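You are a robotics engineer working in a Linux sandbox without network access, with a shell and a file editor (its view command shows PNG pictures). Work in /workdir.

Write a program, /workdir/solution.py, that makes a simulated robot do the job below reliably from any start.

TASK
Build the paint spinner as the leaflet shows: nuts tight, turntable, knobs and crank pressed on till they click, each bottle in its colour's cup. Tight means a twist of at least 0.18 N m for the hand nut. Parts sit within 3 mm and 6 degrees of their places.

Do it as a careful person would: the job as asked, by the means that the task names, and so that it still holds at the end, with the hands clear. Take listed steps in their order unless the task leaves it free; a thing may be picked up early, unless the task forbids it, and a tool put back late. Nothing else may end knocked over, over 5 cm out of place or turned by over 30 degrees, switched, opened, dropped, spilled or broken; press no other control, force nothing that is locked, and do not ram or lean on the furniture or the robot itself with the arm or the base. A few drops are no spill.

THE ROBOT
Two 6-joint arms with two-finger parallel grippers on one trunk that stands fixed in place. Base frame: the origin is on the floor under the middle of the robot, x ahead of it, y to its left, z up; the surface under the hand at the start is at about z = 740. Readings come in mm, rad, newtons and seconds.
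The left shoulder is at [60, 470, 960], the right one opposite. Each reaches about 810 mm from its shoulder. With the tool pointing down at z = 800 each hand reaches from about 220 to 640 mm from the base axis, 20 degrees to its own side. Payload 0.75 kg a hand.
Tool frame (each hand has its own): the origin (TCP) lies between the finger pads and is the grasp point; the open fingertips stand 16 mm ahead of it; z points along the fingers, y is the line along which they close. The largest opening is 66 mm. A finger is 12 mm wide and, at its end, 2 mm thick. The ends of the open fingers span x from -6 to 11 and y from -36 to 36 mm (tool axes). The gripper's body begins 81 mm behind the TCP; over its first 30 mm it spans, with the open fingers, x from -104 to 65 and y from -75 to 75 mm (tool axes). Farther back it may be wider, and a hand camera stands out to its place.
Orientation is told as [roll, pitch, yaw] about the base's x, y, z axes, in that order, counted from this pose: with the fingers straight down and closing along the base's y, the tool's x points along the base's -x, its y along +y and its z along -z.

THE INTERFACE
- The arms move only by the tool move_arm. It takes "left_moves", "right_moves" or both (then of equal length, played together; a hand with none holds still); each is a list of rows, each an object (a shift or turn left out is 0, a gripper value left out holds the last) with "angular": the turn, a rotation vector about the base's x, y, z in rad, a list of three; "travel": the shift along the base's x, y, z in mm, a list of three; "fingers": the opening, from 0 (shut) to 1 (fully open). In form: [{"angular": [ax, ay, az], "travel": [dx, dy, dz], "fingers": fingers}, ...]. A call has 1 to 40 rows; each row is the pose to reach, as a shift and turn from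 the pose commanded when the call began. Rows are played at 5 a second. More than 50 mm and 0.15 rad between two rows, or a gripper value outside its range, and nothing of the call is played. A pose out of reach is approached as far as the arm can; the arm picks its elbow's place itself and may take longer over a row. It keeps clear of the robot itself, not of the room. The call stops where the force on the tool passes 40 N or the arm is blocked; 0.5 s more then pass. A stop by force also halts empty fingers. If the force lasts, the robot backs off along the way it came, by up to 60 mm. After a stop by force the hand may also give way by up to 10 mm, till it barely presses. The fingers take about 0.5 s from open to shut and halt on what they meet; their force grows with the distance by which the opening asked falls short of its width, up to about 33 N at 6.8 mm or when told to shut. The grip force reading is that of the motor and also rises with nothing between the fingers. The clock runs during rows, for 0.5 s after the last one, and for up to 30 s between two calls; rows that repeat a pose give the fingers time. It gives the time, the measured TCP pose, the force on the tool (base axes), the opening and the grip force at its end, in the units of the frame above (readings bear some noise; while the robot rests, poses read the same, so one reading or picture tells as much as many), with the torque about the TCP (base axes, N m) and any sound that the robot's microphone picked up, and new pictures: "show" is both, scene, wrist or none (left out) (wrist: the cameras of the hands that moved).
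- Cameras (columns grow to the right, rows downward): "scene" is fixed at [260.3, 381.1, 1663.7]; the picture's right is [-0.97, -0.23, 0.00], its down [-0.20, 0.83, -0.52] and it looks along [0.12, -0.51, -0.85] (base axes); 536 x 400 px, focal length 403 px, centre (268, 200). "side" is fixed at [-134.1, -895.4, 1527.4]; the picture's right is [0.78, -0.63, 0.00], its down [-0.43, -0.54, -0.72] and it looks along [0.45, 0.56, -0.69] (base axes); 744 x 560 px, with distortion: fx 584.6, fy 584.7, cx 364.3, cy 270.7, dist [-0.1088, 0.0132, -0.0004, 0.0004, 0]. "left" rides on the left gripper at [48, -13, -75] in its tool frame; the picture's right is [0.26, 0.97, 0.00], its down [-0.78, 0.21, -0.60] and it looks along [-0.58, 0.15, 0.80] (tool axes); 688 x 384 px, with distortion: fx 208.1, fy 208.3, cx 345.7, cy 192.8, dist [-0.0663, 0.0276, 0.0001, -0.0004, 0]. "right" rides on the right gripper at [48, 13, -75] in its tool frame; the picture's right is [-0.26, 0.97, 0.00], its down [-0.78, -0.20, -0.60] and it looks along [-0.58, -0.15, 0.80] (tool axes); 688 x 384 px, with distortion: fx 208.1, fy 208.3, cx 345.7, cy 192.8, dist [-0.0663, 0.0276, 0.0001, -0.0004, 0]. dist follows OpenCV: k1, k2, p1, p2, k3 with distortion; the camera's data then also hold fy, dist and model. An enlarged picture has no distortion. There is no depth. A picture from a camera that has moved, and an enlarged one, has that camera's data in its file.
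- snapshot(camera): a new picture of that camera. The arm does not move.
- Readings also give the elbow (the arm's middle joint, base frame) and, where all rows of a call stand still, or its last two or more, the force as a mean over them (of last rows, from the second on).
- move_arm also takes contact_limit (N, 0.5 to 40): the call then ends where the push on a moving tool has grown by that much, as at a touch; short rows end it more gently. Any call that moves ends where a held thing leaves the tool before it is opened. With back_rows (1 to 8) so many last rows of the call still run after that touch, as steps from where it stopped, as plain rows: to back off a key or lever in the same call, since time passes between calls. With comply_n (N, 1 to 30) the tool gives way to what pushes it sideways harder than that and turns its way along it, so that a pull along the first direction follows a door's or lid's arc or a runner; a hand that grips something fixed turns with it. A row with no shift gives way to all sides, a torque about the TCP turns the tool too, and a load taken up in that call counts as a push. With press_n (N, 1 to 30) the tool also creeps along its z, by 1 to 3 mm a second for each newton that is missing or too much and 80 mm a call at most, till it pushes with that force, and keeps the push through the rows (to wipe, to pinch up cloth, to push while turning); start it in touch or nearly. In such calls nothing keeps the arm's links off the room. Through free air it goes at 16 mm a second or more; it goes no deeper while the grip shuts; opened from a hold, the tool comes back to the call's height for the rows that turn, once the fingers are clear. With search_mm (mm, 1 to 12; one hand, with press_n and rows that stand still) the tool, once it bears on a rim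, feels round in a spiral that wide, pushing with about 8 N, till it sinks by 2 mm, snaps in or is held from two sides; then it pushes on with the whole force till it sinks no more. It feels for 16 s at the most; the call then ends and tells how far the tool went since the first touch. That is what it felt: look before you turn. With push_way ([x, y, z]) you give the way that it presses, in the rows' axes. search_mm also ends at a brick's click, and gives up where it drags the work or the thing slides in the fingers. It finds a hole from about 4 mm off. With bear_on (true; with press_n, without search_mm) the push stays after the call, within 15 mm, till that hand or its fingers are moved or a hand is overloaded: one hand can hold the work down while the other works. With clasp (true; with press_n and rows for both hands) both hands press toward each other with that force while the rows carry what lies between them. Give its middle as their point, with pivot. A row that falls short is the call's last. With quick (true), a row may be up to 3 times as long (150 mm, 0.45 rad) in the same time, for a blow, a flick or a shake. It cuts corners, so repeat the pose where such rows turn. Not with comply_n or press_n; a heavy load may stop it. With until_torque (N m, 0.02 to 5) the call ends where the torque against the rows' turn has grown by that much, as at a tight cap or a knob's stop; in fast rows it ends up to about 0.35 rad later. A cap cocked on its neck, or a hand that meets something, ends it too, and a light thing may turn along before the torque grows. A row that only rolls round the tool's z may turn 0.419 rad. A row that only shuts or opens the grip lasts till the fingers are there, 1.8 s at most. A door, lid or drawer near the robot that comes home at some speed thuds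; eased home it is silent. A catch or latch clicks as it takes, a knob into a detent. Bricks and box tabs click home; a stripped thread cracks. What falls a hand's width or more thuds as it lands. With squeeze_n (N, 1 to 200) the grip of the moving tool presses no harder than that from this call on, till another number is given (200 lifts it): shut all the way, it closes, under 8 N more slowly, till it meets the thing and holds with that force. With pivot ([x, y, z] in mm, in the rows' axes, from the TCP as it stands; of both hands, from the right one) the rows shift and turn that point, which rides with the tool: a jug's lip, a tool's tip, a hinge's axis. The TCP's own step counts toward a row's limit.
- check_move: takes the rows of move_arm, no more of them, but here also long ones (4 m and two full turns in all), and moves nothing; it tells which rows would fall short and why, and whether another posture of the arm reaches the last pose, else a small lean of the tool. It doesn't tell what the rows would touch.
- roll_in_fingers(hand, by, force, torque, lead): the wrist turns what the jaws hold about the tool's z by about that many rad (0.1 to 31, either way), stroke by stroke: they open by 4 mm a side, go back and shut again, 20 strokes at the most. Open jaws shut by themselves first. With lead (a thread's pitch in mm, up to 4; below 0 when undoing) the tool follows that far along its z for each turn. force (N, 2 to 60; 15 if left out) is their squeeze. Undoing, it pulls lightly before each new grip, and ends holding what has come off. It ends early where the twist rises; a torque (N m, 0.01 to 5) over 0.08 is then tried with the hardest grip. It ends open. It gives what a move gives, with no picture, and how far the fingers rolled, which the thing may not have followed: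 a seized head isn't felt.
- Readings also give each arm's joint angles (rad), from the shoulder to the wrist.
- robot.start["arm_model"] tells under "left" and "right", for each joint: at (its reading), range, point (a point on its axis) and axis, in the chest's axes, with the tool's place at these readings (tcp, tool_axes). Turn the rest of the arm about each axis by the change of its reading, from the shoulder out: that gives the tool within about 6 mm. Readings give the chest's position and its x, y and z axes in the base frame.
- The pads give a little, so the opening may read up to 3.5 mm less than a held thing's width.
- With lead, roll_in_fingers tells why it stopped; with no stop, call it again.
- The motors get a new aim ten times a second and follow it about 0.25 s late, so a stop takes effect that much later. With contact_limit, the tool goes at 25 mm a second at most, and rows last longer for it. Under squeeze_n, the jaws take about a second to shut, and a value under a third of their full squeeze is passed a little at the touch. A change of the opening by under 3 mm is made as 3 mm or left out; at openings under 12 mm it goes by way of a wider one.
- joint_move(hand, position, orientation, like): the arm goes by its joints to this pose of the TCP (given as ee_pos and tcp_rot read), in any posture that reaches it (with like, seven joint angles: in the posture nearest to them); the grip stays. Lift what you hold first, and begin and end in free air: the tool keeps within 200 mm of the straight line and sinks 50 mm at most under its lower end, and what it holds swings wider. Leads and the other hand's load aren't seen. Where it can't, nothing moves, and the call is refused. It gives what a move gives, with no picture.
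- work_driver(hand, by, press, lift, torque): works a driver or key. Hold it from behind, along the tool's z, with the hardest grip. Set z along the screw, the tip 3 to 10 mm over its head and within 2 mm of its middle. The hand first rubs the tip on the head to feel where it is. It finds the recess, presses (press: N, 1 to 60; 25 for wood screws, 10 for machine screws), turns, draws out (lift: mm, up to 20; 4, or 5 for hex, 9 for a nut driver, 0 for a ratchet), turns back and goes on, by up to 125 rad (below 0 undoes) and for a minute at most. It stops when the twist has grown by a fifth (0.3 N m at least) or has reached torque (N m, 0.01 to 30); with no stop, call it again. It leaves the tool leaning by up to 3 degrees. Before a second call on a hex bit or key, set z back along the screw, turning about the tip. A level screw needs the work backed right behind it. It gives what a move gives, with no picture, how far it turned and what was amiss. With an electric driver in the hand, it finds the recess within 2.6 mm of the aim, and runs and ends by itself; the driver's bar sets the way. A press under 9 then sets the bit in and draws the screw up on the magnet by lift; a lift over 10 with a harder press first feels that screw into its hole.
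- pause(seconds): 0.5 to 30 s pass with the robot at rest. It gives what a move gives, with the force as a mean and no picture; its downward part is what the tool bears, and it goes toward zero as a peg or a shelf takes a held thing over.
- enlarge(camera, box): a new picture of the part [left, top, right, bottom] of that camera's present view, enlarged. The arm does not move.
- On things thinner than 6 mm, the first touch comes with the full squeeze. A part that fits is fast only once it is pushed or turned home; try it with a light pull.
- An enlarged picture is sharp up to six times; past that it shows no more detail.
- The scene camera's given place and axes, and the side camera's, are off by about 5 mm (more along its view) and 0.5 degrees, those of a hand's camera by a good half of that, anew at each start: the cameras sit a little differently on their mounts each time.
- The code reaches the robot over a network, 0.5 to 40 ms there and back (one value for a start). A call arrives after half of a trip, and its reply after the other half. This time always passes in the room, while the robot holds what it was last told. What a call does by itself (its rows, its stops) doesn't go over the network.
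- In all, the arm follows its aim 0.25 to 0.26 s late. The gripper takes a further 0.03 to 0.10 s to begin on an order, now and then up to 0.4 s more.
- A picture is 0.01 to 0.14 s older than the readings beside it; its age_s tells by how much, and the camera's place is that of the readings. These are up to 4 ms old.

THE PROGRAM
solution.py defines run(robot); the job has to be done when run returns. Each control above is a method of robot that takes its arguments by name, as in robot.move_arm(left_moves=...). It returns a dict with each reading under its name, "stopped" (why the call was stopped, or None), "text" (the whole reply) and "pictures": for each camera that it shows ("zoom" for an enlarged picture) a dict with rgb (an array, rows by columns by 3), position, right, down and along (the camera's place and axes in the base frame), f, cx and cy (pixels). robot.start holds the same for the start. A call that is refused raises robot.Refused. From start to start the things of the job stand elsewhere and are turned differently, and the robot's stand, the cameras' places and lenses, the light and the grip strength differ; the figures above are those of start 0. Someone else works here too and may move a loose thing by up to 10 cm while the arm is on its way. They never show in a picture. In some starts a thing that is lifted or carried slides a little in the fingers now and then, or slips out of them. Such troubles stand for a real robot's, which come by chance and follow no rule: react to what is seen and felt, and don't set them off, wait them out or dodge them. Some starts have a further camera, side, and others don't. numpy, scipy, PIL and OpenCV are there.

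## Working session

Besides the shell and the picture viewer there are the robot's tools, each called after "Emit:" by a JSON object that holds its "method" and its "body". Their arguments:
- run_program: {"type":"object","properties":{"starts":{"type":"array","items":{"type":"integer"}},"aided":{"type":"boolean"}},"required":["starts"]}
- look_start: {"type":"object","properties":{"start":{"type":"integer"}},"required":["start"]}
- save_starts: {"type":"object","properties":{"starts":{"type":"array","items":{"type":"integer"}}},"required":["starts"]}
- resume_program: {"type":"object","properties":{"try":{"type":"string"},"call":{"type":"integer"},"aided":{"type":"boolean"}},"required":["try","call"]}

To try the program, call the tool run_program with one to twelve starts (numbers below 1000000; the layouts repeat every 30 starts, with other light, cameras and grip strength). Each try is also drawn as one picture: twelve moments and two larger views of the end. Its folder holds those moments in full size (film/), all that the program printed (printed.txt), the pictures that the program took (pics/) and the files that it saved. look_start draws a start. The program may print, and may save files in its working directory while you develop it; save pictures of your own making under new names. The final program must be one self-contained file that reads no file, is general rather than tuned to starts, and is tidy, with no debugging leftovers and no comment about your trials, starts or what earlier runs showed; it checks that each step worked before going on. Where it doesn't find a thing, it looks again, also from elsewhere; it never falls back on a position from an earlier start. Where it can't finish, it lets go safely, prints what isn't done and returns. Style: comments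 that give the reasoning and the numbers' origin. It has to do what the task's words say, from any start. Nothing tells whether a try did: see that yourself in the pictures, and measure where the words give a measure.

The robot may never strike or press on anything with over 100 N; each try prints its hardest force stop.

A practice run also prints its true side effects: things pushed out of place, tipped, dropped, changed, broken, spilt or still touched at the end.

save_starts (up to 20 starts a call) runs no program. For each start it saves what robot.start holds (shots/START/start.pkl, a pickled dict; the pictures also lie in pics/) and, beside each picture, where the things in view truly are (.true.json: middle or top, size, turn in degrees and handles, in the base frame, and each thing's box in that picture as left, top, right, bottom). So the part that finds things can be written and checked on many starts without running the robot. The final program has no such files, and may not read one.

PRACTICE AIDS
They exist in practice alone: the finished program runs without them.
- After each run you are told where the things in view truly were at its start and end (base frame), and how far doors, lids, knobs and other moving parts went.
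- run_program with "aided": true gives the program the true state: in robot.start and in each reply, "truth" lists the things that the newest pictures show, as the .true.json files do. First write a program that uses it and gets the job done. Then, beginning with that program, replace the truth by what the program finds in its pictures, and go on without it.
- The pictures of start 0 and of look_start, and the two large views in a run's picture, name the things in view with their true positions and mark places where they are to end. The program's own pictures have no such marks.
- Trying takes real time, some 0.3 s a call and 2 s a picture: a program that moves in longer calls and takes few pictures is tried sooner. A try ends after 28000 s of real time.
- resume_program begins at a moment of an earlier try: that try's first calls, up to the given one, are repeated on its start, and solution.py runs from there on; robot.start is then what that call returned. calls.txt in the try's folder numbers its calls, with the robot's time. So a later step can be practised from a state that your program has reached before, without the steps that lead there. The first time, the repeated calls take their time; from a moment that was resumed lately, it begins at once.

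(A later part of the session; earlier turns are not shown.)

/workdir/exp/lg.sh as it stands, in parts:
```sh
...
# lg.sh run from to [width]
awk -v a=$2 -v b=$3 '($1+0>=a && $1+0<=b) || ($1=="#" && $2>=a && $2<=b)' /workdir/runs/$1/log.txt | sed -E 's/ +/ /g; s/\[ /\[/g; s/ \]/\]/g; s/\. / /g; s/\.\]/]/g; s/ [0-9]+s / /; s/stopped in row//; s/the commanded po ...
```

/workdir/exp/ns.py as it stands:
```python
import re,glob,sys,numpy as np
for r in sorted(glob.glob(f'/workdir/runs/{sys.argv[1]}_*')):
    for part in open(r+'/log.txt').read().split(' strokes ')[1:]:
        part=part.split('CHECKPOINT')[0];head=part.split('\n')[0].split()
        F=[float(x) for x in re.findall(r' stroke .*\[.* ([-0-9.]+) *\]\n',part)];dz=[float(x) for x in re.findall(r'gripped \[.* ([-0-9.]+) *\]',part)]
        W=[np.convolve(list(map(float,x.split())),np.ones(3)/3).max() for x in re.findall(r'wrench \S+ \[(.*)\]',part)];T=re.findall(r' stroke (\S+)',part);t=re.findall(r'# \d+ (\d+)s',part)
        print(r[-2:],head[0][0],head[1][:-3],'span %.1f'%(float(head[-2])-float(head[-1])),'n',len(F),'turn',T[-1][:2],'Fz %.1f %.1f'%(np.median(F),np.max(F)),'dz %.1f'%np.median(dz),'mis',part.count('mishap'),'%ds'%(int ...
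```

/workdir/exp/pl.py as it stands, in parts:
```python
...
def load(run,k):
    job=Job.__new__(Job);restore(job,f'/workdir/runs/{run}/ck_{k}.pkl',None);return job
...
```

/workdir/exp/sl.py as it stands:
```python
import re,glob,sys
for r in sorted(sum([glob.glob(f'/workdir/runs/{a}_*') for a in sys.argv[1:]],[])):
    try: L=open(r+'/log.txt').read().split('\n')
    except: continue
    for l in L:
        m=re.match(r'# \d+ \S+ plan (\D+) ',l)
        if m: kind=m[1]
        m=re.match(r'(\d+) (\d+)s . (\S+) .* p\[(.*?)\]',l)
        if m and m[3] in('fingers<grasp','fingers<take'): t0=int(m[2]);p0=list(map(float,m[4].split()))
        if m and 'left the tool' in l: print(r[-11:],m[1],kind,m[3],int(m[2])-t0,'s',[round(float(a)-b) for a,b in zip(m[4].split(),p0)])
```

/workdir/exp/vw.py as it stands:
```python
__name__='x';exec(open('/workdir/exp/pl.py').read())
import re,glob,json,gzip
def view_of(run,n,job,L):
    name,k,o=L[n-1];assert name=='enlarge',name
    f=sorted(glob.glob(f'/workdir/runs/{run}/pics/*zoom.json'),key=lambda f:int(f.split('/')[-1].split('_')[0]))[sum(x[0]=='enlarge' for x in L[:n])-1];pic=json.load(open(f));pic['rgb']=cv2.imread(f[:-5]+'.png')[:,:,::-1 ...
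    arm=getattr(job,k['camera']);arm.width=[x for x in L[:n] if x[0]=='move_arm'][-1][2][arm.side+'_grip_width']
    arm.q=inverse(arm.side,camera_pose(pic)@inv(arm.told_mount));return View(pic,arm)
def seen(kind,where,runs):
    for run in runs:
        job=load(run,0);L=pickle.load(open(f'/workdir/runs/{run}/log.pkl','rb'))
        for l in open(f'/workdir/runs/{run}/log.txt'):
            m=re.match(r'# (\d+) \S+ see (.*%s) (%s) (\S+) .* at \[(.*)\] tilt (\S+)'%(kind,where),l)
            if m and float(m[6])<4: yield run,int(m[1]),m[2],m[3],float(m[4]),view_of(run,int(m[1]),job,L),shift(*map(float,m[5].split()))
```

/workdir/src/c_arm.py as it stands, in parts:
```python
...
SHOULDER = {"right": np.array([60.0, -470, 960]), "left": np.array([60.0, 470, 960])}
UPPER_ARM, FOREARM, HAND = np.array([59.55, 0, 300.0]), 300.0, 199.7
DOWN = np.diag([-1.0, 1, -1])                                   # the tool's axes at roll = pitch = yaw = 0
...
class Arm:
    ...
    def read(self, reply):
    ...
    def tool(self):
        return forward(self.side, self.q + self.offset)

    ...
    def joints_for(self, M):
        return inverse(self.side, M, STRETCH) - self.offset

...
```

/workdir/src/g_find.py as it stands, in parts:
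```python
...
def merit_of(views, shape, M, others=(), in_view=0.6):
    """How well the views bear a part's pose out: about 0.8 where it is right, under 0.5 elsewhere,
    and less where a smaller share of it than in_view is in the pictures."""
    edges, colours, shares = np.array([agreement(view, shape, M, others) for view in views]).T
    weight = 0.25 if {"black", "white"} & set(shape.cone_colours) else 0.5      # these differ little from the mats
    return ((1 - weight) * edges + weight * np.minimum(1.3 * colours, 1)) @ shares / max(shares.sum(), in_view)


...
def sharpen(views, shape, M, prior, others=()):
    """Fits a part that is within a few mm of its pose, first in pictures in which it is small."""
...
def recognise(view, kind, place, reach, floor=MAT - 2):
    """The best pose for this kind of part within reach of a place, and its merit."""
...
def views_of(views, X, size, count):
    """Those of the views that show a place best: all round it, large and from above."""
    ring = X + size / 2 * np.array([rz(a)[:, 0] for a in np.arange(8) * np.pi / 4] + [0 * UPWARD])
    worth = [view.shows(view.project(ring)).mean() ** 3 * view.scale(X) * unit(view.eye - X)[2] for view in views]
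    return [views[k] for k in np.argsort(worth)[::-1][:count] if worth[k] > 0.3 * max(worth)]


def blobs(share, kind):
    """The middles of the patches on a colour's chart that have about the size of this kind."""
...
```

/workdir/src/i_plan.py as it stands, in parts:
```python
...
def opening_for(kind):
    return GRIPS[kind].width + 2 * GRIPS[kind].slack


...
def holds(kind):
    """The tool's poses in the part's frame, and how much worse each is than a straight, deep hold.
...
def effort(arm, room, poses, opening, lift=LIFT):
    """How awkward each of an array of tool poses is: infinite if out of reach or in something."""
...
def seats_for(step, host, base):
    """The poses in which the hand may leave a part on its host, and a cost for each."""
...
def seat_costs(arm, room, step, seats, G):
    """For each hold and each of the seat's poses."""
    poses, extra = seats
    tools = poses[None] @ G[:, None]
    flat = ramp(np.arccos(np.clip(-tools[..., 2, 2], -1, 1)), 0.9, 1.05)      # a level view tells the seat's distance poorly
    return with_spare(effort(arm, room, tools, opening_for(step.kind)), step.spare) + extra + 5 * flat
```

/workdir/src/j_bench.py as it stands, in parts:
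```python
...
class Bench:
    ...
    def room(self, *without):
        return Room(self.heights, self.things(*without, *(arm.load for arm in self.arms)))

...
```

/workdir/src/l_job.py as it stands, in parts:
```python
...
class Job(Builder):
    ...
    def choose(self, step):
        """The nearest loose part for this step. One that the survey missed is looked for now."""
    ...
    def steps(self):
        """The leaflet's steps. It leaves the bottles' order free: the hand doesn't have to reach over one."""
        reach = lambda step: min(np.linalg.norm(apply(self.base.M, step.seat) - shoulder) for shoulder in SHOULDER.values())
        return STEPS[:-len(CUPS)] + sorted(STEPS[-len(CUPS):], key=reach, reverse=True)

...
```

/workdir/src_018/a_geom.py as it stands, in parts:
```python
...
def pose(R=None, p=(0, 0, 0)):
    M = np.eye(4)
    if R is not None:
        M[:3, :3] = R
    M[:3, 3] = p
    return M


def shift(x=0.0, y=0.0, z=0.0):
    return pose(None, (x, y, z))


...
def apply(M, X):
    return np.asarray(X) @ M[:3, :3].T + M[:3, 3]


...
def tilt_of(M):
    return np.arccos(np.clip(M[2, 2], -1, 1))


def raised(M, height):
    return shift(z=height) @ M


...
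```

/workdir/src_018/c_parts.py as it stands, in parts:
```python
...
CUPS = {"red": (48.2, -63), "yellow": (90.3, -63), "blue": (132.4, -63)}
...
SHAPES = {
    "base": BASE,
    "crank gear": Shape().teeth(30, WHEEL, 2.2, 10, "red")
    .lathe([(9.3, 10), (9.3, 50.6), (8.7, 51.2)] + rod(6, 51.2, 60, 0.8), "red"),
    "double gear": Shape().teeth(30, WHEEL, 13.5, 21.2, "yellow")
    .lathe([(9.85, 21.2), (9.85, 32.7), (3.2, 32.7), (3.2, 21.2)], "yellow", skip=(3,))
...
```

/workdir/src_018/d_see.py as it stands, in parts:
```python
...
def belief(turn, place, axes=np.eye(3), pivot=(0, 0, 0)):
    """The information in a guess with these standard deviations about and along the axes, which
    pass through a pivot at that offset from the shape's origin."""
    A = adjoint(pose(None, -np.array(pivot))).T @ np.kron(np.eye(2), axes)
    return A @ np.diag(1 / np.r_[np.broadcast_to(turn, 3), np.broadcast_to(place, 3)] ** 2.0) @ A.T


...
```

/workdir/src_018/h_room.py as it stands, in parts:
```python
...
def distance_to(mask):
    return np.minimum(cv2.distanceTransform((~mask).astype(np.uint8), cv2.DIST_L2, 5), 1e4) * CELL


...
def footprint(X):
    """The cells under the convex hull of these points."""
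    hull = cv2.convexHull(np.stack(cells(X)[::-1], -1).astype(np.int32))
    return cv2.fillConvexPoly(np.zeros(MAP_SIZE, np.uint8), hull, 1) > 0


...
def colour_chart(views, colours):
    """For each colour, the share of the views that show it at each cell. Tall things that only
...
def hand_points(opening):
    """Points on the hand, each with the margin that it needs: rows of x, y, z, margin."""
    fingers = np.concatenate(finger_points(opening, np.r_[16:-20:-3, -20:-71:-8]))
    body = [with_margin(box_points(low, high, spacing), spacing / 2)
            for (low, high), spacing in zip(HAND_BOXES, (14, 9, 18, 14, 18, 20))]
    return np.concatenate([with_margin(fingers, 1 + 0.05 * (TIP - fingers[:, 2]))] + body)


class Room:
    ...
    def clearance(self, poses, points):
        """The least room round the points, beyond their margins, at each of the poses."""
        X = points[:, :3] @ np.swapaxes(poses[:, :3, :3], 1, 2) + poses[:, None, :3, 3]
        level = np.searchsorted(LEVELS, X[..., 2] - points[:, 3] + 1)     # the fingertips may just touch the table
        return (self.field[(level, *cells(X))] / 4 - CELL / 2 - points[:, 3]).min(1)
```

```bash
cd /workdir && rm -f v/a.jpg; cat > exp/d3.py <<'E'
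exec(open('/workdir/exp/vw.py').read())
run='019_start113';job=load(run,0);L=pickle.load(open(f'/workdir/runs/{run}/log.pkl','rb'))
ns=[n+1 for n,x in enumerate(L) if x[0]=='enlarge' and 127<n+1<145][:4];print(ns)
views=[view_of(run,n,job,L) for n in ns]
ims=[(np.clip(v.rgb*v.arm.balance,0,1)**0.8*255).astype(np.uint8)[:,:,::-1] for v in views]
cv2.imwrite('/workdir/v/a.jpg',np.vstack([np.hstack(ims[:2]),np.hstack(ims[2:])]))
part=[p for p in job.parts if p.kind=='crank gear'][0];colour=part.shape.colour
chart=colour_chart(views,{colour,'wood','mat'})
known=[o.points for o in job.parts if o is not part and o.shape.colour==colour]+[apply(job.base.M, apply(shift(*place), SHAPES["knob"].points)) for place in CUPS.values()]
taken = distance_to(np.any([footprint(X) for X in known], axis=0)) < 3
on_table = cv2.blur((chart["wood"] + chart["mat"]).astype(np.float32), (121, 121)) > 0.15
for place in blobs(chart[colour]*(on_table&~taken),part.kind):
    best=views_of(views,place,part.shape.size+10,3)
    for v in best[:2]:
        m,M=recognise(v,part.kind,place,8+part.shape.size/5)
        print(place,m,M[:3,3],np.degrees(tilt_of(M)),[merit_of([view], part.shape, sharpen([view], part.shape, M, belief(0.03, 2))) for view in best])
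E
python3 exp/d3.py
```

```text
[130, 133, 135, 138]
[ 681.41 -248.65  752.  ] 0.4359149880517557 [ 676.48 -243.09  744.54] 6.023890912151193 [np.float64(0.4374412873321093), np.float64(0.2515592473625712), np.float64(0.29110794677072155)]
[ 681.41 -248.65  752.  ] 0.2921597235183195 [ 681.06 -245.07  742.38] 2.1547554111868266 [np.float64(0.271401823065052), np.float64(0.30142030548776405), np.float64(0.3236998361359103)]
```

View /workdir/v/a.jpg

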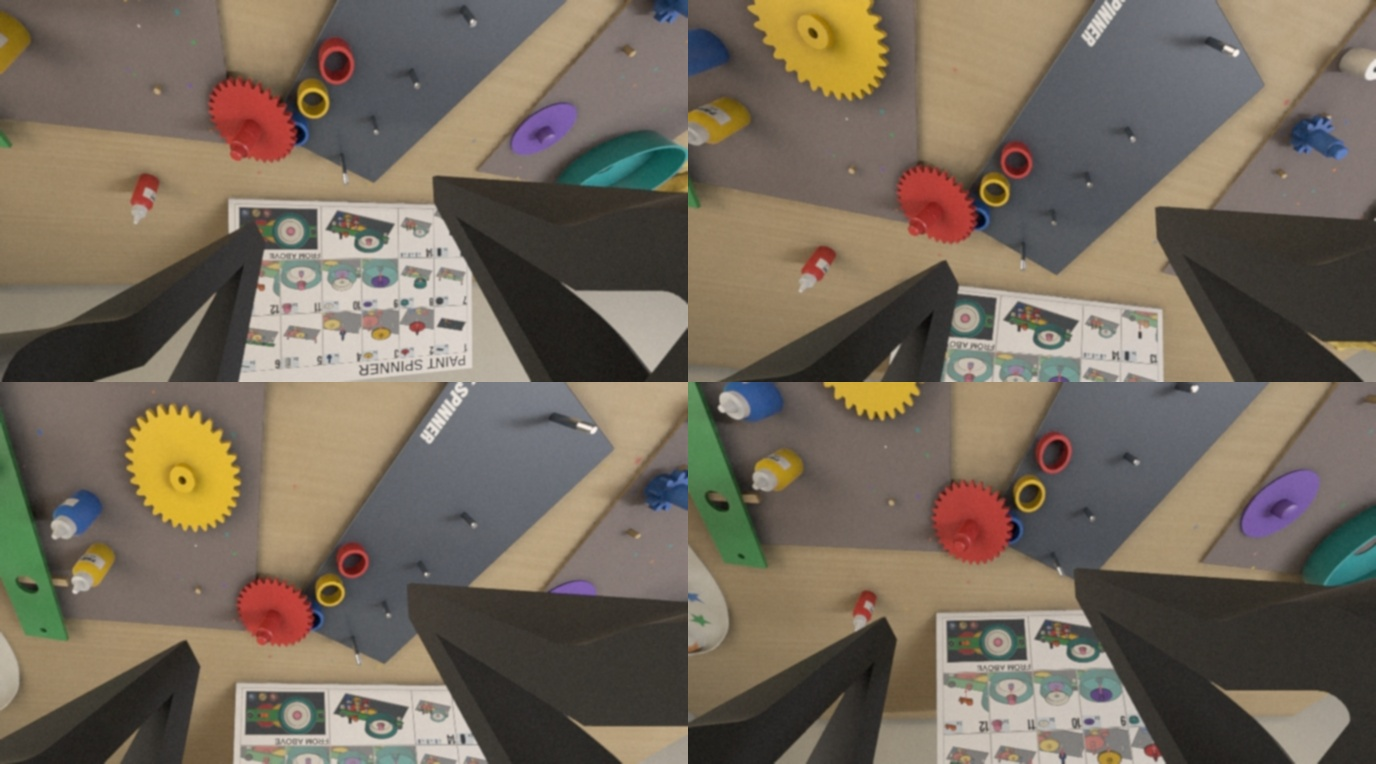

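```bash
cd /workdir && cat > exp/d4.py <<'E'
exec(open('/workdir/exp/vw.py').read())
job=load('019_start143',5);step=job.steps()[5];part=job.choose(step);room=job.room(part)
G,own=holds('bridge');seats=seats_for(step,job.base.M,job.base.M)
print(job.base.M[:3,3],[a.offset*57.3 for a in job.arms])
for arm in job.arms:
    T=(seats[0][None]@G[:,None])[:,0];q=arm.joints_for(T);c=seat_costs(arm,room,step,seats,G)[:,0]
    here=effort(arm,room,raised(part.M,1.5)@G,opening_for('bridge'));cl=room.clearance(T,hand_points(opening_for('bridge')))
    for k in range(len(G)):
        w=T[k,:3,3]-T[k,:3,2]*HAND-SHOULDER[arm.side]
        if np.linalg.norm(w)<612 and G[k,2,3]>11: print(arm.side,G[k,:3,3].round(),round(np.degrees(tilt_of(G[k]@pose(DOWN)))),'own %.1f seat %.1f here %.1f clear %.1f reach %.0f'%(own[k],c[k],here[k],cl[k],np.linalg.norm(w)),q[k])
E
python3 exp/d4.py | head -50; sed -n 104,125p src/c_parts.py; grep -n "def within_range" -A3 src/*.py
```

```text
[568.88 -97.53 748.35] [array([ 0.8 ,  0.38, -0.87, -3.58,  1.46,  0.72]), array([-1.25,  0.22, -0.11,  3.03, -1.52, -1.14])]
right [-3.  0. 13.] 20 own 0.4 seat inf here 0.8 clear 16.0 reach 604 [ 0.72  1.21  0.45 -0.25  1.31  1.12]
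right [-3.  0. 15.] 20 own 0.6 seat inf here 0.5 clear 18.8 reach 603 [ 0.73  1.21  0.45 -0.25  1.31  1.12]
right [-4.  0. 17.] 20 own 1.0 seat inf here 0.5 clear 21.5 reach 603 [ 0.73  1.21  0.45 -0.25  1.32  1.12]
right [-5.  0. 13.] 30 own 0.9 seat 0.7 here inf clear 16.0 reach 588 [ 0.78  1.12  0.69 -0.45  1.13  1.29]
right [-5.  0. 14.] 30 own 1.1 seat 0.6 here inf clear 18.2 reach 588 [ 0.78  1.11  0.7  -0.45  1.13  1.29]
right [-6.  0. 16.] 30 own 1.4 seat 0.5 here inf clear 21.0 reach 588 [ 0.78  1.11  0.7  -0.45  1.13  1.29]
right [-7.  0. 12.] 40 own 1.5 seat 0.2 here inf clear 17.8 reach 576 [ 0.82  1.08  0.84 -0.68  1.04  1.49]
right [-7.  0. 13.] 40 own 1.7 seat 0.1 here inf clear 17.8 reach 576 [ 0.82  1.08  0.84 -0.68  1.04  1.49]
right [-8.  0. 14.] 40 own 2.0 seat 0.1 here inf clear 19.9 reach 575 [ 0.83  1.07  0.85 -0.68  1.04  1.49]
right [-8.  0. 11.] 40 own 1.5 seat inf here inf clear -5.2 reach 576 [ 0.83  1.08  0.85 -0.69  1.04 -1.65]
right [-9.  0. 12.] 40 own 1.7 seat inf here inf clear -3.8 reach 575 [ 0.83  1.07  0.85 -0.69  1.04 -1.65]
right [-10.   0.  13.] 40 own 2.0 seat inf here inf clear -4.0 reach 575 [ 0.83  1.07  0.85 -0.69  1.04 -1.64]
right [-6.  0. 12.] 30 own 0.9 seat 0.6 here inf clear 16.0 reach 588 [ 0.78  1.11  0.7  -0.46  1.13 -1.85]
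right [-7.  0. 13.] 30 own 1.1 seat 0.6 here inf clear 18.2 reach 587 [ 0.78  1.11  0.71 -0.46  1.13 -1.84]
right [-8.  0. 15.] 30 own 1.4 seat 0.5 here inf clear 21.0 reach 587 [ 0.78  1.1   0.71 -0.46  1.13 -1.84]
right [-4.  0. 12.] 20 own 0.4 seat inf here inf clear 16.0 reach 603 [ 0.73  1.21  0.45 -0.25  1.31 -2.02]
right [-5.  0. 14.] 20 own 0.6 seat inf here inf clear 18.8 reach 602 [ 0.73  1.21  0.45 -0.25  1.31 -2.02]
right [-6.  0. 16.] 20 own 1.0 seat inf here inf clear 21.5 reach 602 [ 0.73  1.21  0.45 -0.25  1.31 -2.02]
right [25.  0. 13.] 30 own 1.3 seat inf here inf clear 16.1 reach 602 [ 0.73  1.24  0.45 -0.42  1.22  1.18]
right [25.  0. 14.] 30 own 1.4 seat inf here inf clear 16.1 reach 601 [ 0.73  1.23  0.46 -0.42  1.22  1.19]
right [24.  0. 16.] 30 own 1.8 seat inf here inf clear 17.5 reach 601 [ 0.73  1.22  0.47 -0.42  1.22  1.19]
right [23.  0. 12.] 40 own 1.9 seat 2.5 here inf clear 1.5 reach 588 [ 0.78  1.15  0.7  -0.65  1.07  1.4 ]
right [23.  0. 13.] 40 own 2.0 seat 2.4 here inf clear 1.5 reach 588 [ 0.78  1.15  0.7  -0.65  1.07  1.4 ]
right [22.  0. 14.] 40 own 2.4 seat 1.3 here inf clear 9.5 reach 587 [ 0.78  1.14  0.71 -0.65  1.07  1.4 ]
right [22.  0. 11.] 40 own 1.9 seat inf here inf clear -6.0 reach 587 [ 0.78  1.15  0.7  -0.66  1.06 -1.74]
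right [21.  0. 12.] 40 own 2.0 seat inf here inf clear -8.0 reach 587 [ 0.78  1.14  0.71 -0.66  1.06 -1.74]
right [20.  0. 13.] 40 own 2.4 seat inf here inf clear -6.0 reach 587 [ 0.78  1.14  0.72 -0.66  1.06 -1.74]
right [24.  0. 12.] 30 own 1.3 seat inf here inf clear 15.9 reach 601 [ 0.73  1.23  0.47 -0.43  1.21 -1.95]
right [23.  0. 13.] 30 own 1.4 seat inf here inf clear 16.1 reach 600 [ 0.73  1.22  0.48 -0.43  1.21 -1.95]
right [22.  0. 15.] 30 own 1.8 seat inf here inf clear 17.5 reach 600 [ 0.73  1.21  0.49 -0.43  1.21 -1.94]
right [-21.   0.  12.] 10 own 0.3 seat inf here 0.3 clear 18.1 reach 611 [ 0.7   1.2   0.45 -0.09  1.39  1.07]
right [-21.   0.  13.] 10 own 0.3 seat inf here 0.3 clear 18.3 reach 611 [ 0.7   1.2   0.45 -0.09  1.4   1.07]
right [-21.   0.  15.] 10 own 0.5 seat inf here 0.3 clear 18.3 reach 611 [ 0.7   1.19  0.45 -0.09  1.4   1.07]
right [-21.   0.  17.] 10 own 0.9 seat inf here 0.2 clear 19.5 reach 611 [ 0.7   1.19  0.45 -0.09  1.4   1.07]
right [-23.   0.  13.] 20 own 0.6 seat 3.3 here 0.7 clear 18.0 reach 595 [ 0.75  1.14  0.6  -0.26  1.25  1.18]
right [-23.   0.  15.] 20 own 0.8 seat 3.3 here 0.7 clear 18.1 reach 594 [ 0.76  1.13  0.6  -0.26  1.25  1.18]
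right [-24.   0.  17.] 20 own 1.2 seat 3.3 here 0.6 clear 17.2 reach 594 [ 0.76  1.13  0.61 -0.26  1.25  1.18]
right [-25.   0.  13.] 30 own 1.1 seat 0.1 here inf clear 17.2 reach 580 [ 0.81  1.06  0.8  -0.47  1.1   1.35]
right [-25.   0.  14.] 30 own 1.2 seat 0.1 here inf clear 17.9 reach 580 [ 0.81  1.06  0.8  -0.47  1.1   1.35]
right [-26.   0.  16.] 30 own 1.6 seat 0.1 here inf clear 17.4 reach 580 [ 0.81  1.06  0.8  -0.47  1.11  1.35]
right [-27.   0.  12.] 40 own 1.7 seat 0.2 here inf clear 9.2 reach 569 [ 0.86  1.04  0.91 -0.7   1.04  1.54]
right [-27.   0.  13.] 40 own 1.8 seat 0.2 here inf clear 9.2 reach 569 [ 0.86  1.04  0.92 -0.7   1.04  1.54]
right [-28.   0.  14.] 40 own 2.2 seat 0.2 here inf clear 9.2 reach 568 [ 0.86  1.04  0.92 -0.7   1.04  1.55]
right [-28.   0.  11.] 40 own 1.7 seat 0.3 here inf clear 7.5 reach 568 [ 0.86  1.04  0.92 -0.7   1.03 -1.59]
right [-29.   0.  12.] 40 own 1.8 seat 0.3 here inf clear 7.5 reach 568 [ 0.86  1.04  0.92 -0.7   1.03 -1.59]
right [-30.   0.  13.] 40 own 2.2 seat 0.1 here inf clear 15.0 reach 568 [ 0.86  1.04  0.92 -0.7   1.04 -1.59]
right [-26.   0.  12.] 30 own 1.1 seat 0.1 here inf clear 17.2 reach 579 [ 0.81  1.06  0.8  -0.47  1.1  -1.79]
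right [-27.   0.  13.] 30 own 1.2 seat 0.1 here inf clear 18.1 reach 579 [ 0.81  1.06  0.81 -0.47  1.1  -1.79]
right [-28.   0.  15.] 30 own 1.6 seat 0.1 here inf clear 17.8 reach 579 [ 0.81  1.05  0.81 -0.47  1.1  -1.79]


# The ways in which each part can rest, as turns from upright about its y (or x) in degrees: the
# faces of its convex hull that have its centre of mass above them.
RESTS = {
    "crank gear": [0], "double gear": [0], "spindle": [0, 105], "spacer": [0, 90], "bridge": [0, (18, 0), (-18, 0)],
    "nut": [0, 35], "guard": [0], "turntable": [0], "dish": [0], "knob": [0, 104], "crank": [0, (90, 0), (-90, 0)],
    "grip": [0, 90], **{colour + " bottle": [0, 90] for colour in CUPS},
}
NOT_ROUND = ("bridge", "crank")
KIT = list(RESTS) + ["spacer", "nut"]


def resting(kind, rest, yaw, place):
    """The pose of a part that rests so, with its middle over the place."""
    shape = SHAPES[kind]
    about_x, about_y = np.radians(rest if isinstance(rest, tuple) else (0, rest))
    R = rz(yaw) @ ry(about_y) @ rx(about_x)
    return pose(R, place - np.r_[(R @ shape.middle)[:2], (shape.points @ R[2]).min()])


# A finger's sections, from its silhouettes in the other hand's camera: z, least and greatest x,
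src/e_cal.py:76:def within_range(q):
src/e_cal.py-77-    return ((q > JOINT_LOW) & (q < JOINT_HIGH)).all(-1)
src/e_cal.py-78-
src/e_cal.py-79-
```

```bash
cd /workdir && python3 exp/ns.py 019 | cut -c1-200 | head -30; python3 exp/sl.py 016 017 019
```

```text
26 r 0 span 4.6 n 9 turn 38 Fz 3.2 7.5 dz -1.4 mis 0 284s 32 32
26 r 40 span 1.2 n 48 turn 57 Fz 0.5 4.3 dz -1.2 mis 1 900s 33 36
63 r 0 span 4.6 n 9 turn 38 Fz -0.1 3.8 dz -1.2 mis 0 294s 28 31
63 r 40 span 1.3 n 47 turn 60 Fz 0.9 4.3 dz -0.2 mis 1 873s 33 37
67 r 0 span 4.6 n 8 turn 33 Fz 1.2 4.2 dz -3.5 mis 6 497s 28 23 34
67 r 0 span 4.6 n 9 turn 38 Fz 1.0 5.2 dz -1.9 mis 0 295s 34 31
71 r 20 span 3.6 n 13 turn 43 Fz -0.3 2.5 dz -0.7 mis 1 447s 31 28 33
71 r 0 span 4.6 n 9 turn 38 Fz 0.3 4.8 dz -0.5 mis 0 330s 31 30 34
74 r 20 span 1.7 n 32 turn 49 Fz -0.2 4.8 dz -2.3 mis 1 643s 4 36 37
74 r 0 span 4.6 n 9 turn 38 Fz 1.0 6.1 dz -0.5 mis 0 302s 32 28
78 r 0 span 4.6 n 9 turn 38 Fz 0.8 6.7 dz -1.5 mis 0 300s 28 34
78 r 40 span 1.4 n 29 turn 40 Fz 0.0 9.1 dz 0.9 mis 50 1138s 
82 l 0 span 4.6 n 1 turn 1. Fz 0.5 0.5 dz -4.1 mis 1 32s 
82 l 0 span 4.6 n 9 turn 35 Fz 2.7 4.3 dz -0.5 mis 0 366s 6 4 31 30 34
82 r 0 span 4.6 n 10 turn 39 Fz 0.4 2.8 dz -1.1 mis 0 348s 5 32 32
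88 r 0 span 4.6 n 9 turn 38 Fz 0.5 3.0 dz -0.9 mis 0 297s 32 32
88 r 20 span 2.7 n 15 turn 39 Fz 0.0 2.1 dz -1.9 mis 0 427s 34 31 28
92 r 0 span 4.6 n 9 turn 38 Fz 0.5 2.4 dz -1.1 mis 0 280s 28 32
92 r 30 span 2.1 n 21 turn 39 Fz -0.2 1.3 dz -2.8 mis 0 560s 5 29 27 27
96 r 0 span 4.6 n 9 turn 38 Fz 1.1 5.8 dz -1.1 mis 0 286s 31 32
96 r 40 span 1.2 n 35 turn 40 Fz 0.6 5.0 dz -2.9 mis 0 726s 6 28 31 31
016_start33 1062 guard take<fetch 3 s [1, 1, 32]
016_start37 1044 red bottle take<fetch 3 s [0, -1, 28]
016_start41 197 double gear travel<bring_over 5 s [-2, 1, 55]
016_start41 1075 crank travel<look_from_above 37 s [136, 317, 164]
016_start48 300 bridge take<fetch 3 s [0, 0, 27]
016_start50 1191 red bottle travel<set_down 6 s [0, -1, 121]
017_start34 1024 red bottle take<fetch 3 s [-2, 0, 28]
017_start46 817 guard travel<set_down 31 s [-72, -738, 28]
19_start113 119 crank gear swing_to<travel 7 s [-80, 188, 66]
019_start67 379 nut run_down<tighten 64 s [189, -112, 56]
019_start67 405 nut run_down<tighten 142 s [193, -111, 60]
019_start67 413 nut run_down<tighten 156 s [192, -109, 60]
019_start67 421 nut run_down<tighten 173 s [192, -109, 58]
019_start71 538 nut run_down<tighten 295 s [246, -294, 52]
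019_start74 490 nut fingers<tighten 224 s [199, -175, 64]
019_start78 589 nut run_down<tighten 68 s [271, 311, 65]
019_start78 748 nut run_down<tighten 350 s [273, 314, 82]
019_start78 851 nut fingers<tighten 526 s [274, 305, 60]
019_start78 945 nut run_down<tighten 674 s [273, 304, 59]
019_start78 1060 nut run_down<tighten 843 s [273, 316, 73]
```

```bash
cd /workdir && python3 exp/ns.py 018 | awk '{printf "%s/%s:t%s,m%s ", $1,$3,$9,$16}'; echo; awk '/CHECKPOINT 7/,/CHECKPOINT 8/' runs/019_start78/log.txt | grep -E "^#|fingers<tighten.*g[1-9]" | grep -v "see base" | sed -E 's/ +/ /g; s/fingers<tighten r1 \[0. 0. 0.\]//; s/stopped in row//; s/the commanded.*//; s/M\[[^]]*\]//; s/\{.*//' | cut -c1-120 | sed -n '8,60p'
```

```text
54/0:t38,m0 54/0:t38,m0 55/10:t39,m1 55/0:t37,m0 56/20:t41,m0 56/0:t39,m0 57/0:t38,m0 57/0:t38,m0 59/10:t38,m0 59/0:t39,m0 62/0:t39,m0 62/30:t46,m1 66/0:t38,m0 69/0:t38,m0 69/0:t38,m0 70/20:t38,m0 70/0:t38,m0 80/20:t38,m1 80/0:t38,m0 81/20:t41,m0 81/0:t38,m0 
# 557 916s over [-2.19 -1.46 14.72] [-0.19 0.05 -0.02]
# 560 920s sunk 14.38 [2.13 1.68]
# 561 925s searched 6.77
# 562 925s see nut check_load 0.66 d [ 0.13 -0.16 -0.01] [ 0.23 0.07 -0.02] at [ 654.95 -120.78 795.65] tilt 1.08
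# 565 927s seen on seat 0.78 [-0.54 0.79 0.06] [ 0.19 -0.31 0.99] [0.78]
# 565 927s strokes right 40.00 [-6.93 0. 21.26] 7.42 6.02
# 570 931s see nut tighten 0.79 d [ 0.02 -0.01 0.58] [-0.7 0.54 -0.4 ] at [ 654.91 -119.95 796.11] tilt 0.30
577 940s r  p[ 651.1 -128.6 809. ] F[-5. -2. 2.]  w25.1 g8 
# 577 940s gripped [-1.46 -2.65 -5.15] 25.10
# 578 944s stroke 1.40 0.12 25.00 [ 1.43 1.45 -0.2 ] [-2.4 -3.5 -0.3]
588 960s r  p[ 654.9 -120.1 826.8] F[-0. -0. 3.]  w24.4 g8 
# 588 960s gripped [ 2.82 5.76 11.63] 24.40
# 589 963s mishap  11 (right hand): the held thing left the tool; 
599 979s r  p[ 653.5 -124.5 814. ] F[-3. -1. 1.]  w25.0 g6 
# 599 979s gripped [ 0.84 1.04 -0.05] 25.00
# 600 982s stroke 2.79 0.11 25.20 [ 0.85 -3.3 -1.05] [-1.5 -4.7 -0.3]
610 998s r  p[ 654.1 -122.6 824. ] F[-6. -3. 1.]  w25.3 g7 
# 610 998s gripped [1.71 3.48 9.52] 25.30
# 611 1001s stroke 4.19 0.10 25.00 [ 2.34 -4.98 -1.71] [-1. -4.1 0.7]
620 1016s r  p[ 652.8 -126.1 816.6] F[ 4. 2. -1.]  w25.4 g9 
# 620 1016s gripped [ 0.11 -0.05 2.02] 25.40
# 621 1019s stroke 5.59 0.09 25.40 [-0.81 -1.22 -0.41] [-2.4 -4.6 0. ]
631 1035s r  p[ 656.6 -125.1 832.5] F[-6. -2. 1.]  w0.0 g14 
# 631 1035s mishap wasn't between the fingers
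641 1046s r  p[ 652.6 -126.1 810.1] F[-3. -1. 0.]  w25.4 g8 
# 641 1046s gripped [-0.07 0.15 -4.07] 25.40
# 642 1050s stroke 6.98 0.20 23.80 [ 2.21 2.34 18.14] [-12.3 -12.4 4.4]
649 1062s r  p[ 653.4 -125.2 813.8] F[-4. -2. 2.]  w25.2 g8 
# 649 1062s gripped [ 0.49 -0.69 -1.19] 25.20
# 650 1065s stroke 8.38 0.14 25.30 [ 1.35 -0.17 -2.96] [-3.6 -5. 1.3]
659 1079s r  p[ 653.8 -122.2 816.5] F[-5. -2. 1.]  w25.4 g8 
# 659 1079s gripped [0.8 2.02 1.54] 25.40
# 660 1083s stroke 9.77 0.04 25.40 [ 1.73 -3.73 -0.98] [-5.5 -6.6 3.3]
669 1098s r  p[ 653.6 -124.4 817.9] F[-1. -2. 2.]  w25.2 g7 
# 669 1098s gripped [ 0.35 -0.72 3.54] 25.20
# 670 1101s stroke 11.17 0.15 25.20 [ 0.12 -1.37 -3.1 ] [-2.5 -4.7 0.9]
680 1116s r  p[ 653.3 -124.2 810.2] F[-0. -0. 1.]  w25.4 g9 
# 680 1116s gripped [ 0.68 -0.36 -4.83] 25.40
# 681 1119s stroke 12.57 0.16 25.60 [-0.05 -0.89 4.01] [-8.6 -8.6 -4.7]
691 1134s r  p[ 652.6 -125.8 809.8] F[-1. -0. 0.]  w25.4 g6 
# 691 1134s gripped [-0.79 -2.93 -4.61] 25.40
# 692 1138s stroke 13.96 0.15 25.10 [0.1 1.03 0.55] [-7.1 -7.5 0.1]
701 1153s r  p[ 652.1 -127.5 808.8] F[-2. -1. 2.]  w25.4 g8 
# 701 1153s gripped [-0.94 -3.23 -6.15] 25.40
# 702 1156s stroke 15.36 0.13 25.00 [-0.68 1.96 0.47] [-4.8 -4.6 -0.1]
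711 1171s r  p[ 652.5 -126. 809.9] F[ 7. 2. -1.]  w25.4 g8 
# 711 1171s gripped [-0.58 -1.65 -4.52] 25.40
# 712 1174s stroke 16.76 0.09 25.00 [-2.12 0.94 0.34] [ 0.4 -1. -0.5]
721 1189s r  p[ 652.9 -125.9 811.8] F[-3. -0. 1.]  w25.3 g8 
# 721 1189s gripped [ 0.15 -1.26 -2.58] 25.30
# 722 1192s stroke 18.15 0.12 25.00 [ 0.37 0.17 -0.28] [-2.5 -4.3 0.1]
729 1205s r  p[ 652.4 -125.9 808.6] F[-4. -2. 2.]  w25.4 g8 
# 729 1205s gripped [-0.87 -1.39 -5.94] 25.40
```

```bash
cd /workdir && cat > exp/d5.py <<'E'
exec(open('/workdir/exp/vw.py').read())
run=sys.argv[1];job=load(run,0);L=pickle.load(open(f'/workdir/runs/{run}/log.pkl','rb'))
T={int(l.split()[0]):l.split()[3] for l in open(f'/workdir/runs/{run}/log.txt') if re.match(r'\d+ \d+s',l)}
for n in range(int(sys.argv[2]),int(sys.argv[3])+1):
    name,k,o=L[n-1]
    if name!='move_arm': continue
    h='left' if 'left_moves' in k else 'right';a=getattr(job,h);a.read(o);r=k[h+'_moves']
    extra=' | '.join(l for l in o['text'].split('\n') if l.strip() and not l.startswith(('t:','left_','right_','chest')))
    print(n,T[n].split('<')[0],len(r),np.round(r[-1]['travel'],1),np.round(np.degrees(r[-1]['angular']),1),a.tool[:3,3].round(1),np.round(a.q*1000).astype(int),a.force.round(),extra[:80])
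E
python3 exp/d5.py 019_start78 571 632 | sed -E 's/ +/ /g' | head -64
```

```text
571 swing_to 4 [-1.3 4.2 -3.4] [ 0.2 0.3 -0.1] [ 653.8 -128.2 843.1] [ 378 1104 619 644 940 -1149] [-8. -3. 1.] right joints allow a turn about the tool's z of: [4.189, -1.92]
573 approach 6 [ 1.9 0.9 -8.4] [ 0.1 -0.5 -0.1] [ 655.2 -126.1 837.4] [ 380 1109 635 660 908 -1175] [2. 0. 1.] right joints allow a turn about the tool's z of: [4.189, -1.745]
574 approach 1 [-6.1 -0.7 -2.5] [-0.6 2.4 0.1] [ 648.7 -127.5 832.8] [ 381 1112 632 644 943 -1138] [-6. -1. 0.] right joints allow a turn about the tool's z of: [4.189, -1.92]
575 approach 4 [ 6.2 -1. -3.5] [ 0.6 -1.5 -0.3] [ 654. -126.1 829.4] [ 381 1132 610 648 925 -1148] [-6. -2. 1.] right joints allow a turn about the tool's z of: [4.189, -1.92]
576 tighten 6 [ -3.6 -0.9 -21. ] [-0.2 0.7 0.2] [ 651.7 -127.1 813.8] [ 379 1144 639 673 899 -1182] [1. 0. 1.] right joints allow a turn about the tool's z of: [4.189, -1.745]
577 fingers 1 [0. 0. 0.] [0. 0. 0.] [ 651.1 -128.6 809. ] [ 376 1156 630 673 909 -1185] [-5. -2. 2.] right joints allow a turn about the tool's z of: [4.189, -1.745]
578 run_down 13 [-11.8 15.5 -7.9] [ 2.1 6.5 -76.2] [ 647.9 -119.7 808.9] [ 669 1164 610 -570 912 1013] [-2. -4. -0.] right joints allow a turn about the tool's z of: [1.92, -4.014]
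579 fingers 1 [0. 0. 0.] [0. 0. 0.] [ 646.6 -120.6 808.5] [ 670 1169 599 -566 930 1013] [-6. -5. 0.] right joints allow a turn about the tool's z of: [1.92, -4.014]
580 tighten 6 [ 2.6 3.7 56.1] [ 1.9 -2. 0.4] [ 645. -120.3 831.6] [ 670 1118 623 -553 946 996] [ 2. 2. -2.] right joints allow a turn about the tool's z of: [1.92, -4.014]
581 swing_to 21 [ 17. -16.6 17.2] [-6.5 -9.9 75.5] [ 655.8 -125.4 848.1] [ 381 1110 594 640 946 -1142] [ 3. 0. -1.] right joints allow a turn about the tool's z of: [4.189, -1.92]
583 approach 1 [-2.6 -0.9 -7.1] [-0.5 0.7 0.1] [ 655.6 -125.5 848. ] [ 381 1108 598 641 944 -1143] [ 1. 1. -0.] right joints allow a turn about the tool's z of: [4.189, -1.92]
584 approach 7 [ -7.7 0.6 -46.4] [-1.1 3.1 0.2] [ 647.2 -127.9 815.4] [ 381 1132 649 658 918 -1170] [-2. -1. 0.] right joints allow a turn about the tool's z of: [4.189, -1.745]
585 approach 3 [ 9. 4. 61.7] [ 1.7 -4.1 0. ] [ 656.2 -122.8 848.5] [ 386 1117 580 633 947 -1128] [ 8. 3. -2.] right joints allow a turn about the tool's z of: [4.189, -1.92]
586 approach 7 [ -7.8 -5. -53.3] [-1.3 3.6 0.1] [ 646.3 -128.2 820.6] [ 380 1114 673 671 911 -1187] [4. 1. 0.] right joints allow a turn about the tool's z of: [4.189, -1.745]
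587 tighten 4 [7. 5.3 0. ] [ 0.3 -1.9 -0.1] [ 654.5 -122.7 827.8] [ 385 1134 617 661 905 -1177] [-7. -3. 1.] right joints allow a turn about the tool's z of: [4.189, -1.745]
588 fingers 1 [0. 0. 0.] [0. 0. 0.] [ 654.9 -120.1 826.8] [ 387 1138 616 673 895 -1188] [-0. -0. 3.] right joints allow a turn about the tool's z of: [4.189, -1.745]
589 run_down 13 [-12.9 17.6 -9.5] [ 6. 7.4 -76.7] [ 653.6 -113.9 829.5] [ 629 1017 855 -509 632 786] [ 1. 1. -1.] right joints allow a turn about the tool's z of: [2.269, -3.84] | stopped in row
590 fingers 1 [0. 0. 0.] [0. 0. 0.] [ 653.7 -113.7 830.8] [ 629 1015 854 -506 633 785] [0. 0. 0.] right joints allow a turn about the tool's z of: [2.269, -3.84]
591 tighten 6 [ 2.3 2. 51.7] [ 1.4 -1.7 0. ] [ 652.9 -113.3 855.1] [ 630 979 841 -473 678 745] [ 1. 1. -2.] right joints allow a turn about the tool's z of: [2.269, -3.665]
592 swing_to 19 [ 4. -21.2 -39.1] [-7.8 -3.8 61. ] [ 653.5 -125.6 844.6] [ 382 1112 598 638 953 -1143] [-4. -1. 1.] right joints allow a turn about the tool's z of: [4.189, -1.92]
594 approach 1 [-0.9 -0.6 -6.8] [-0.2 0.5 -0.2] [ 653.9 -125.8 842.9] [ 380 1114 603 647 946 -1151] [-0. -1. 1.] right joints allow a turn about the tool's z of: [4.189, -1.92]
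595 approach 6 [ -2.3 2.5 -13.1] [-0.1 0.4 -0.2] [ 651.1 -125.2 827. ] [ 383 1125 631 659 918 -1165] [-2. -1. 1.] right joints allow a turn about the tool's z of: [4.189, -1.745]
596 approach 2 [ 7.3 -0.6 48.6] [ 1.2 -2.8 -0.3] [ 655. -123.2 848. ] [ 384 1119 575 637 959 -1127] [-2. -1. -2.] right joints allow a turn about the tool's z of: [4.189, -1.92]
597 approach 7 [ -6.2 -4.2 -53.9] [-1.3 3.2 -0.4] [ 652.2 -127.3 824.5] [ 381 1127 636 654 912 -1159] [1. 0. 1.] right joints allow a turn about the tool's z of: [4.189, -1.745]
598 tighten 5 [ 2. 4.9 -5. ] [ 0.5 -1. 0.4] [ 652.4 -125.4 813.9] [ 382 1149 629 667 897 -1174] [-8. -3. 1.] right joints allow a turn about the tool's z of: [4.189, -1.745]
599 fingers 1 [0. 0. 0.] [0. 0. 0.] [ 653.5 -124.5 814. ] [ 383 1152 624 670 893 -1180] [-3. -1. 1.] right joints allow a turn about the tool's z of: [4.189, -1.745]
600 run_down 13 [-12.2 15.8 -8.6] [ 3.5 6.7 -76.4] [ 649.8 -120.1 812.9] [ 671 1167 598 -588 920 1025] [-2. -5. -0.] right joints allow a turn about the tool's z of: [1.92, -4.014]
601 fingers 1 [0. 0. 0.] [0. 0. 0.] [ 647.5 -118. 811.9] [ 675 1171 591 -582 929 1027] [-5. -5. 0.] right joints allow a turn about the tool's z of: [1.92, -4.014]
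602 tighten 6 [ 0.8 2.4 54.5] [ 1.7 -1.8 0.6] [ 647.3 -115.4 839.6] [ 677 1135 568 -558 973 987] [ 5. 4. -3.] right joints allow a turn about the tool's z of: [1.92, -4.014]
603 swing_to 21 [ 13.1 -20.9 3.8] [-6.9 -8.4 75.5] [ 652.1 -127.6 844.3] [ 380 1089 648 649 925 -1157] [ 0. 1. -0.] right joints allow a turn about the tool's z of: [4.189, -1.745]
605 approach 1 [ -2.7 -1.3 -25.4] [-0.7 2. 0.1] [ 653.1 -128.3 843.5] [ 377 1090 651 660 920 -1169] [-2. 0. 1.] right joints allow a turn about the tool's z of: [4.189, -1.745]
606 approach 6 [ -2.2 6.2 -12. ] [0.4 1. 0. ] [ 650.2 -123.7 827.6] [ 384 1121 641 668 912 -1160] [-9. -3. 1.] right joints allow a turn about the tool's z of: [4.189, -1.92]
607 approach 2 [ 8.2 -3.3 44.3] [ 0.7 -3.2 -0.3] [ 653.2 -125.3 836. ] [ 382 1119 615 647 931 -1136] [ 1. 0. -2.] right joints allow a turn about the tool's z of: [4.189, -1.92]
608 approach 4 [ -5.5 -3. -41.1] [-1.2 2.4 0.4] [ 652. -127.3 827.2] [ 379 1123 636 660 917 -1170] [2. 1. 1.] right joints allow a turn about the tool's z of: [4.189, -1.745]
609 tighten 5 [ 2. 4.6 -7.3] [ 0.4 -0.8 -0. ] [ 654.5 -125.1 823.8] [ 381 1141 615 663 909 -1169] [-8. -3. 1.] right joints allow a turn about the tool's z of: [4.189, -1.745]
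610 fingers 1 [0. 0. 0.] [0. 0. 0.] [ 654.1 -122.6 824. ] [ 385 1146 603 661 913 -1170] [-6. -3. 1.] right joints allow a turn about the tool's z of: [4.189, -1.745]
611 run_down 13 [-13.4 17.2 -8.5] [ 4. 7.1 -76.1] [ 652.1 -119.9 822.4] [ 667 1163 573 -572 938 1000] [-1. -4. 1.] right joints allow a turn about the tool's z of: [1.92, -4.014]
612 fingers 1 [0. 0. 0.] [0. 0. 0.] [ 647.4 -113.6 820.8] [ 681 1166 573 -582 942 1022] [-1. -1. 0.] right joints allow a turn about the tool's z of: [1.92, -4.014]
613 tighten 6 [ 1.4 1.8 53.6] [ 1.8 -2. 0.1] [ 646.1 -113.8 845.7] [ 680 1118 583 -561 968 995] [ 5. 4. -2.] right joints allow a turn about the tool's z of: [1.92, -4.014]
614 swing_to 21 [ 13.8 -22. -2. ] [-7.4 -8.4 75.5] [ 653.5 -127.8 842.7] [ 379 1100 629 644 932 -1149] [-1. -0. -1.] right joints allow a turn about the tool's z of: [4.189, -1.92]
616 approach 6 [ -1.1 -0.6 -35.3] [-0.7 1.7 0. ] [ 655.2 -127.8 833.5] [ 378 1111 642 662 903 -1179] [-4. -2. 1.] right joints allow a turn about the tool's z of: [4.189, -1.745]
617 approach 1 [-0.8 3.8 37. ] [ 0.7 -0.8 0.3] [ 653.2 -126.8 845.9] [ 379 1105 609 646 951 -1141] [-2. -1. -2.] right joints allow a turn about the tool's z of: [4.189, -1.92]
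618 approach 6 [ -4.6 -1.3 -50.9] [-1.2 2.7 -0.3] [ 652.1 -126.5 818.5] [ 381 1156 592 644 937 -1139] [-5. -2. 1.] right joints allow a turn about the tool's z of: [4.189, -1.92]
619 tighten 4 [ 7.1 -0.6 26.7] [ 1.4 -3.5 -0.2] [ 653.1 -125.9 814.4] [ 381 1145 637 670 889 -1182] [10. 4. -2.] right joints allow a turn about the tool's z of: [4.189, -1.745]
620 fingers 1 [0. 0. 0.] [0. 0. 0.] [ 652.8 -126.1 816.6] [ 380 1142 637 673 895 -1184] [ 4. 2. -1.] right joints allow a turn about the tool's z of: [4.189, -1.745]
621 run_down 13 [-17.1 16.4 -31.7] [ 4.2 8.9 -76. ] [ 647.6 -119.6 816.2] [ 673 1148 622 -587 915 1023] [-2. -5. 0.] right joints allow a turn about the tool's z of: [1.92, -4.014]
622 fingers 1 [0. 0. 0.] [0. 0. 0.] [ 646.9 -116.3 819.5] [ 680 1163 584 -588 944 1031] [-4. -4. 1.] right joints allow a turn about the tool's z of: [1.92, -4.014]
623 tighten 6 [ 3. 1.2 59.5] [ 1.5 -2.3 -0.1] [ 645.8 -117.4 846.7] [ 680 1114 591 -574 978 999] [ 0. 0. -2.] right joints allow a turn about the tool's z of: [1.92, -4.014]
624 swing_to 21 [ 13.2 -16.5 -2.6] [-6.8 -7.8 76.2] [ 653.2 -125.4 845.2] [ 382 1104 614 644 942 -1136] [-2. -1. -1.] right joints allow a turn about the tool's z of: [4.189, -1.92]
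626 approach 1 [ -4.5 -1.7 -30.2] [-1.1 2.3 0.2] [ 650.8 -126.7 833.3] [ 382 1108 643 653 921 -1157] [ 4. 1. -0.] right joints allow a turn about the tool's z of: [4.189, -1.745]
627 approach 3 [3.7 1.5 3.2] [ 0.4 -1. 0.2] [ 655. -123.1 841.8] [ 382 1123 593 655 939 -1161] [-8. -3. 1.] right joints allow a turn about the tool's z of: [4.189, -1.92]
628 approach 1 [-1.6 -2.8 23.5] [ 0.1 -0.5 -0.6] [ 651.2 -127.3 835.2] [ 381 1115 621 643 942 -1139] [ 8. 3. -2.] right joints allow a turn about the tool's z of: [4.189, -1.92]
629 approach 4 [ -3.6 -0.6 -34.8] [-0.7 1.7 0.5] [ 646.4 -128.2 819.6] [ 381 1118 665 659 915 -1170] [ 5. 2. -0.] right joints allow a turn about the tool's z of: [4.189, -1.745]
630 tighten 4 [8. 2.9 1.1] [ 0.8 -2. -0.1] [ 656.2 -124.8 832. ] [ 379 1125 624 673 902 -1192] [-8. -3. 1.] right joints allow a turn about the tool's z of: [4.189, -1.745]
631 fingers 1 [0. 0. 0.] [0. 0. 0.] [ 656.6 -125.1 832.5] [ 379 1126 621 669 904 -1192] [-6. -2. 1.] right joints allow a turn about the tool's z of: [4.189, -1.745]
632 fingers 1 [0. 0. 0.] [0. 0. 0.] [ 656.9 -124.7 831.5] [ 379 1128 620 672 901 -1194] [-5. -2. 1.] right joints allow a turn about the tool's z of: [4.189, -1.745]
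```

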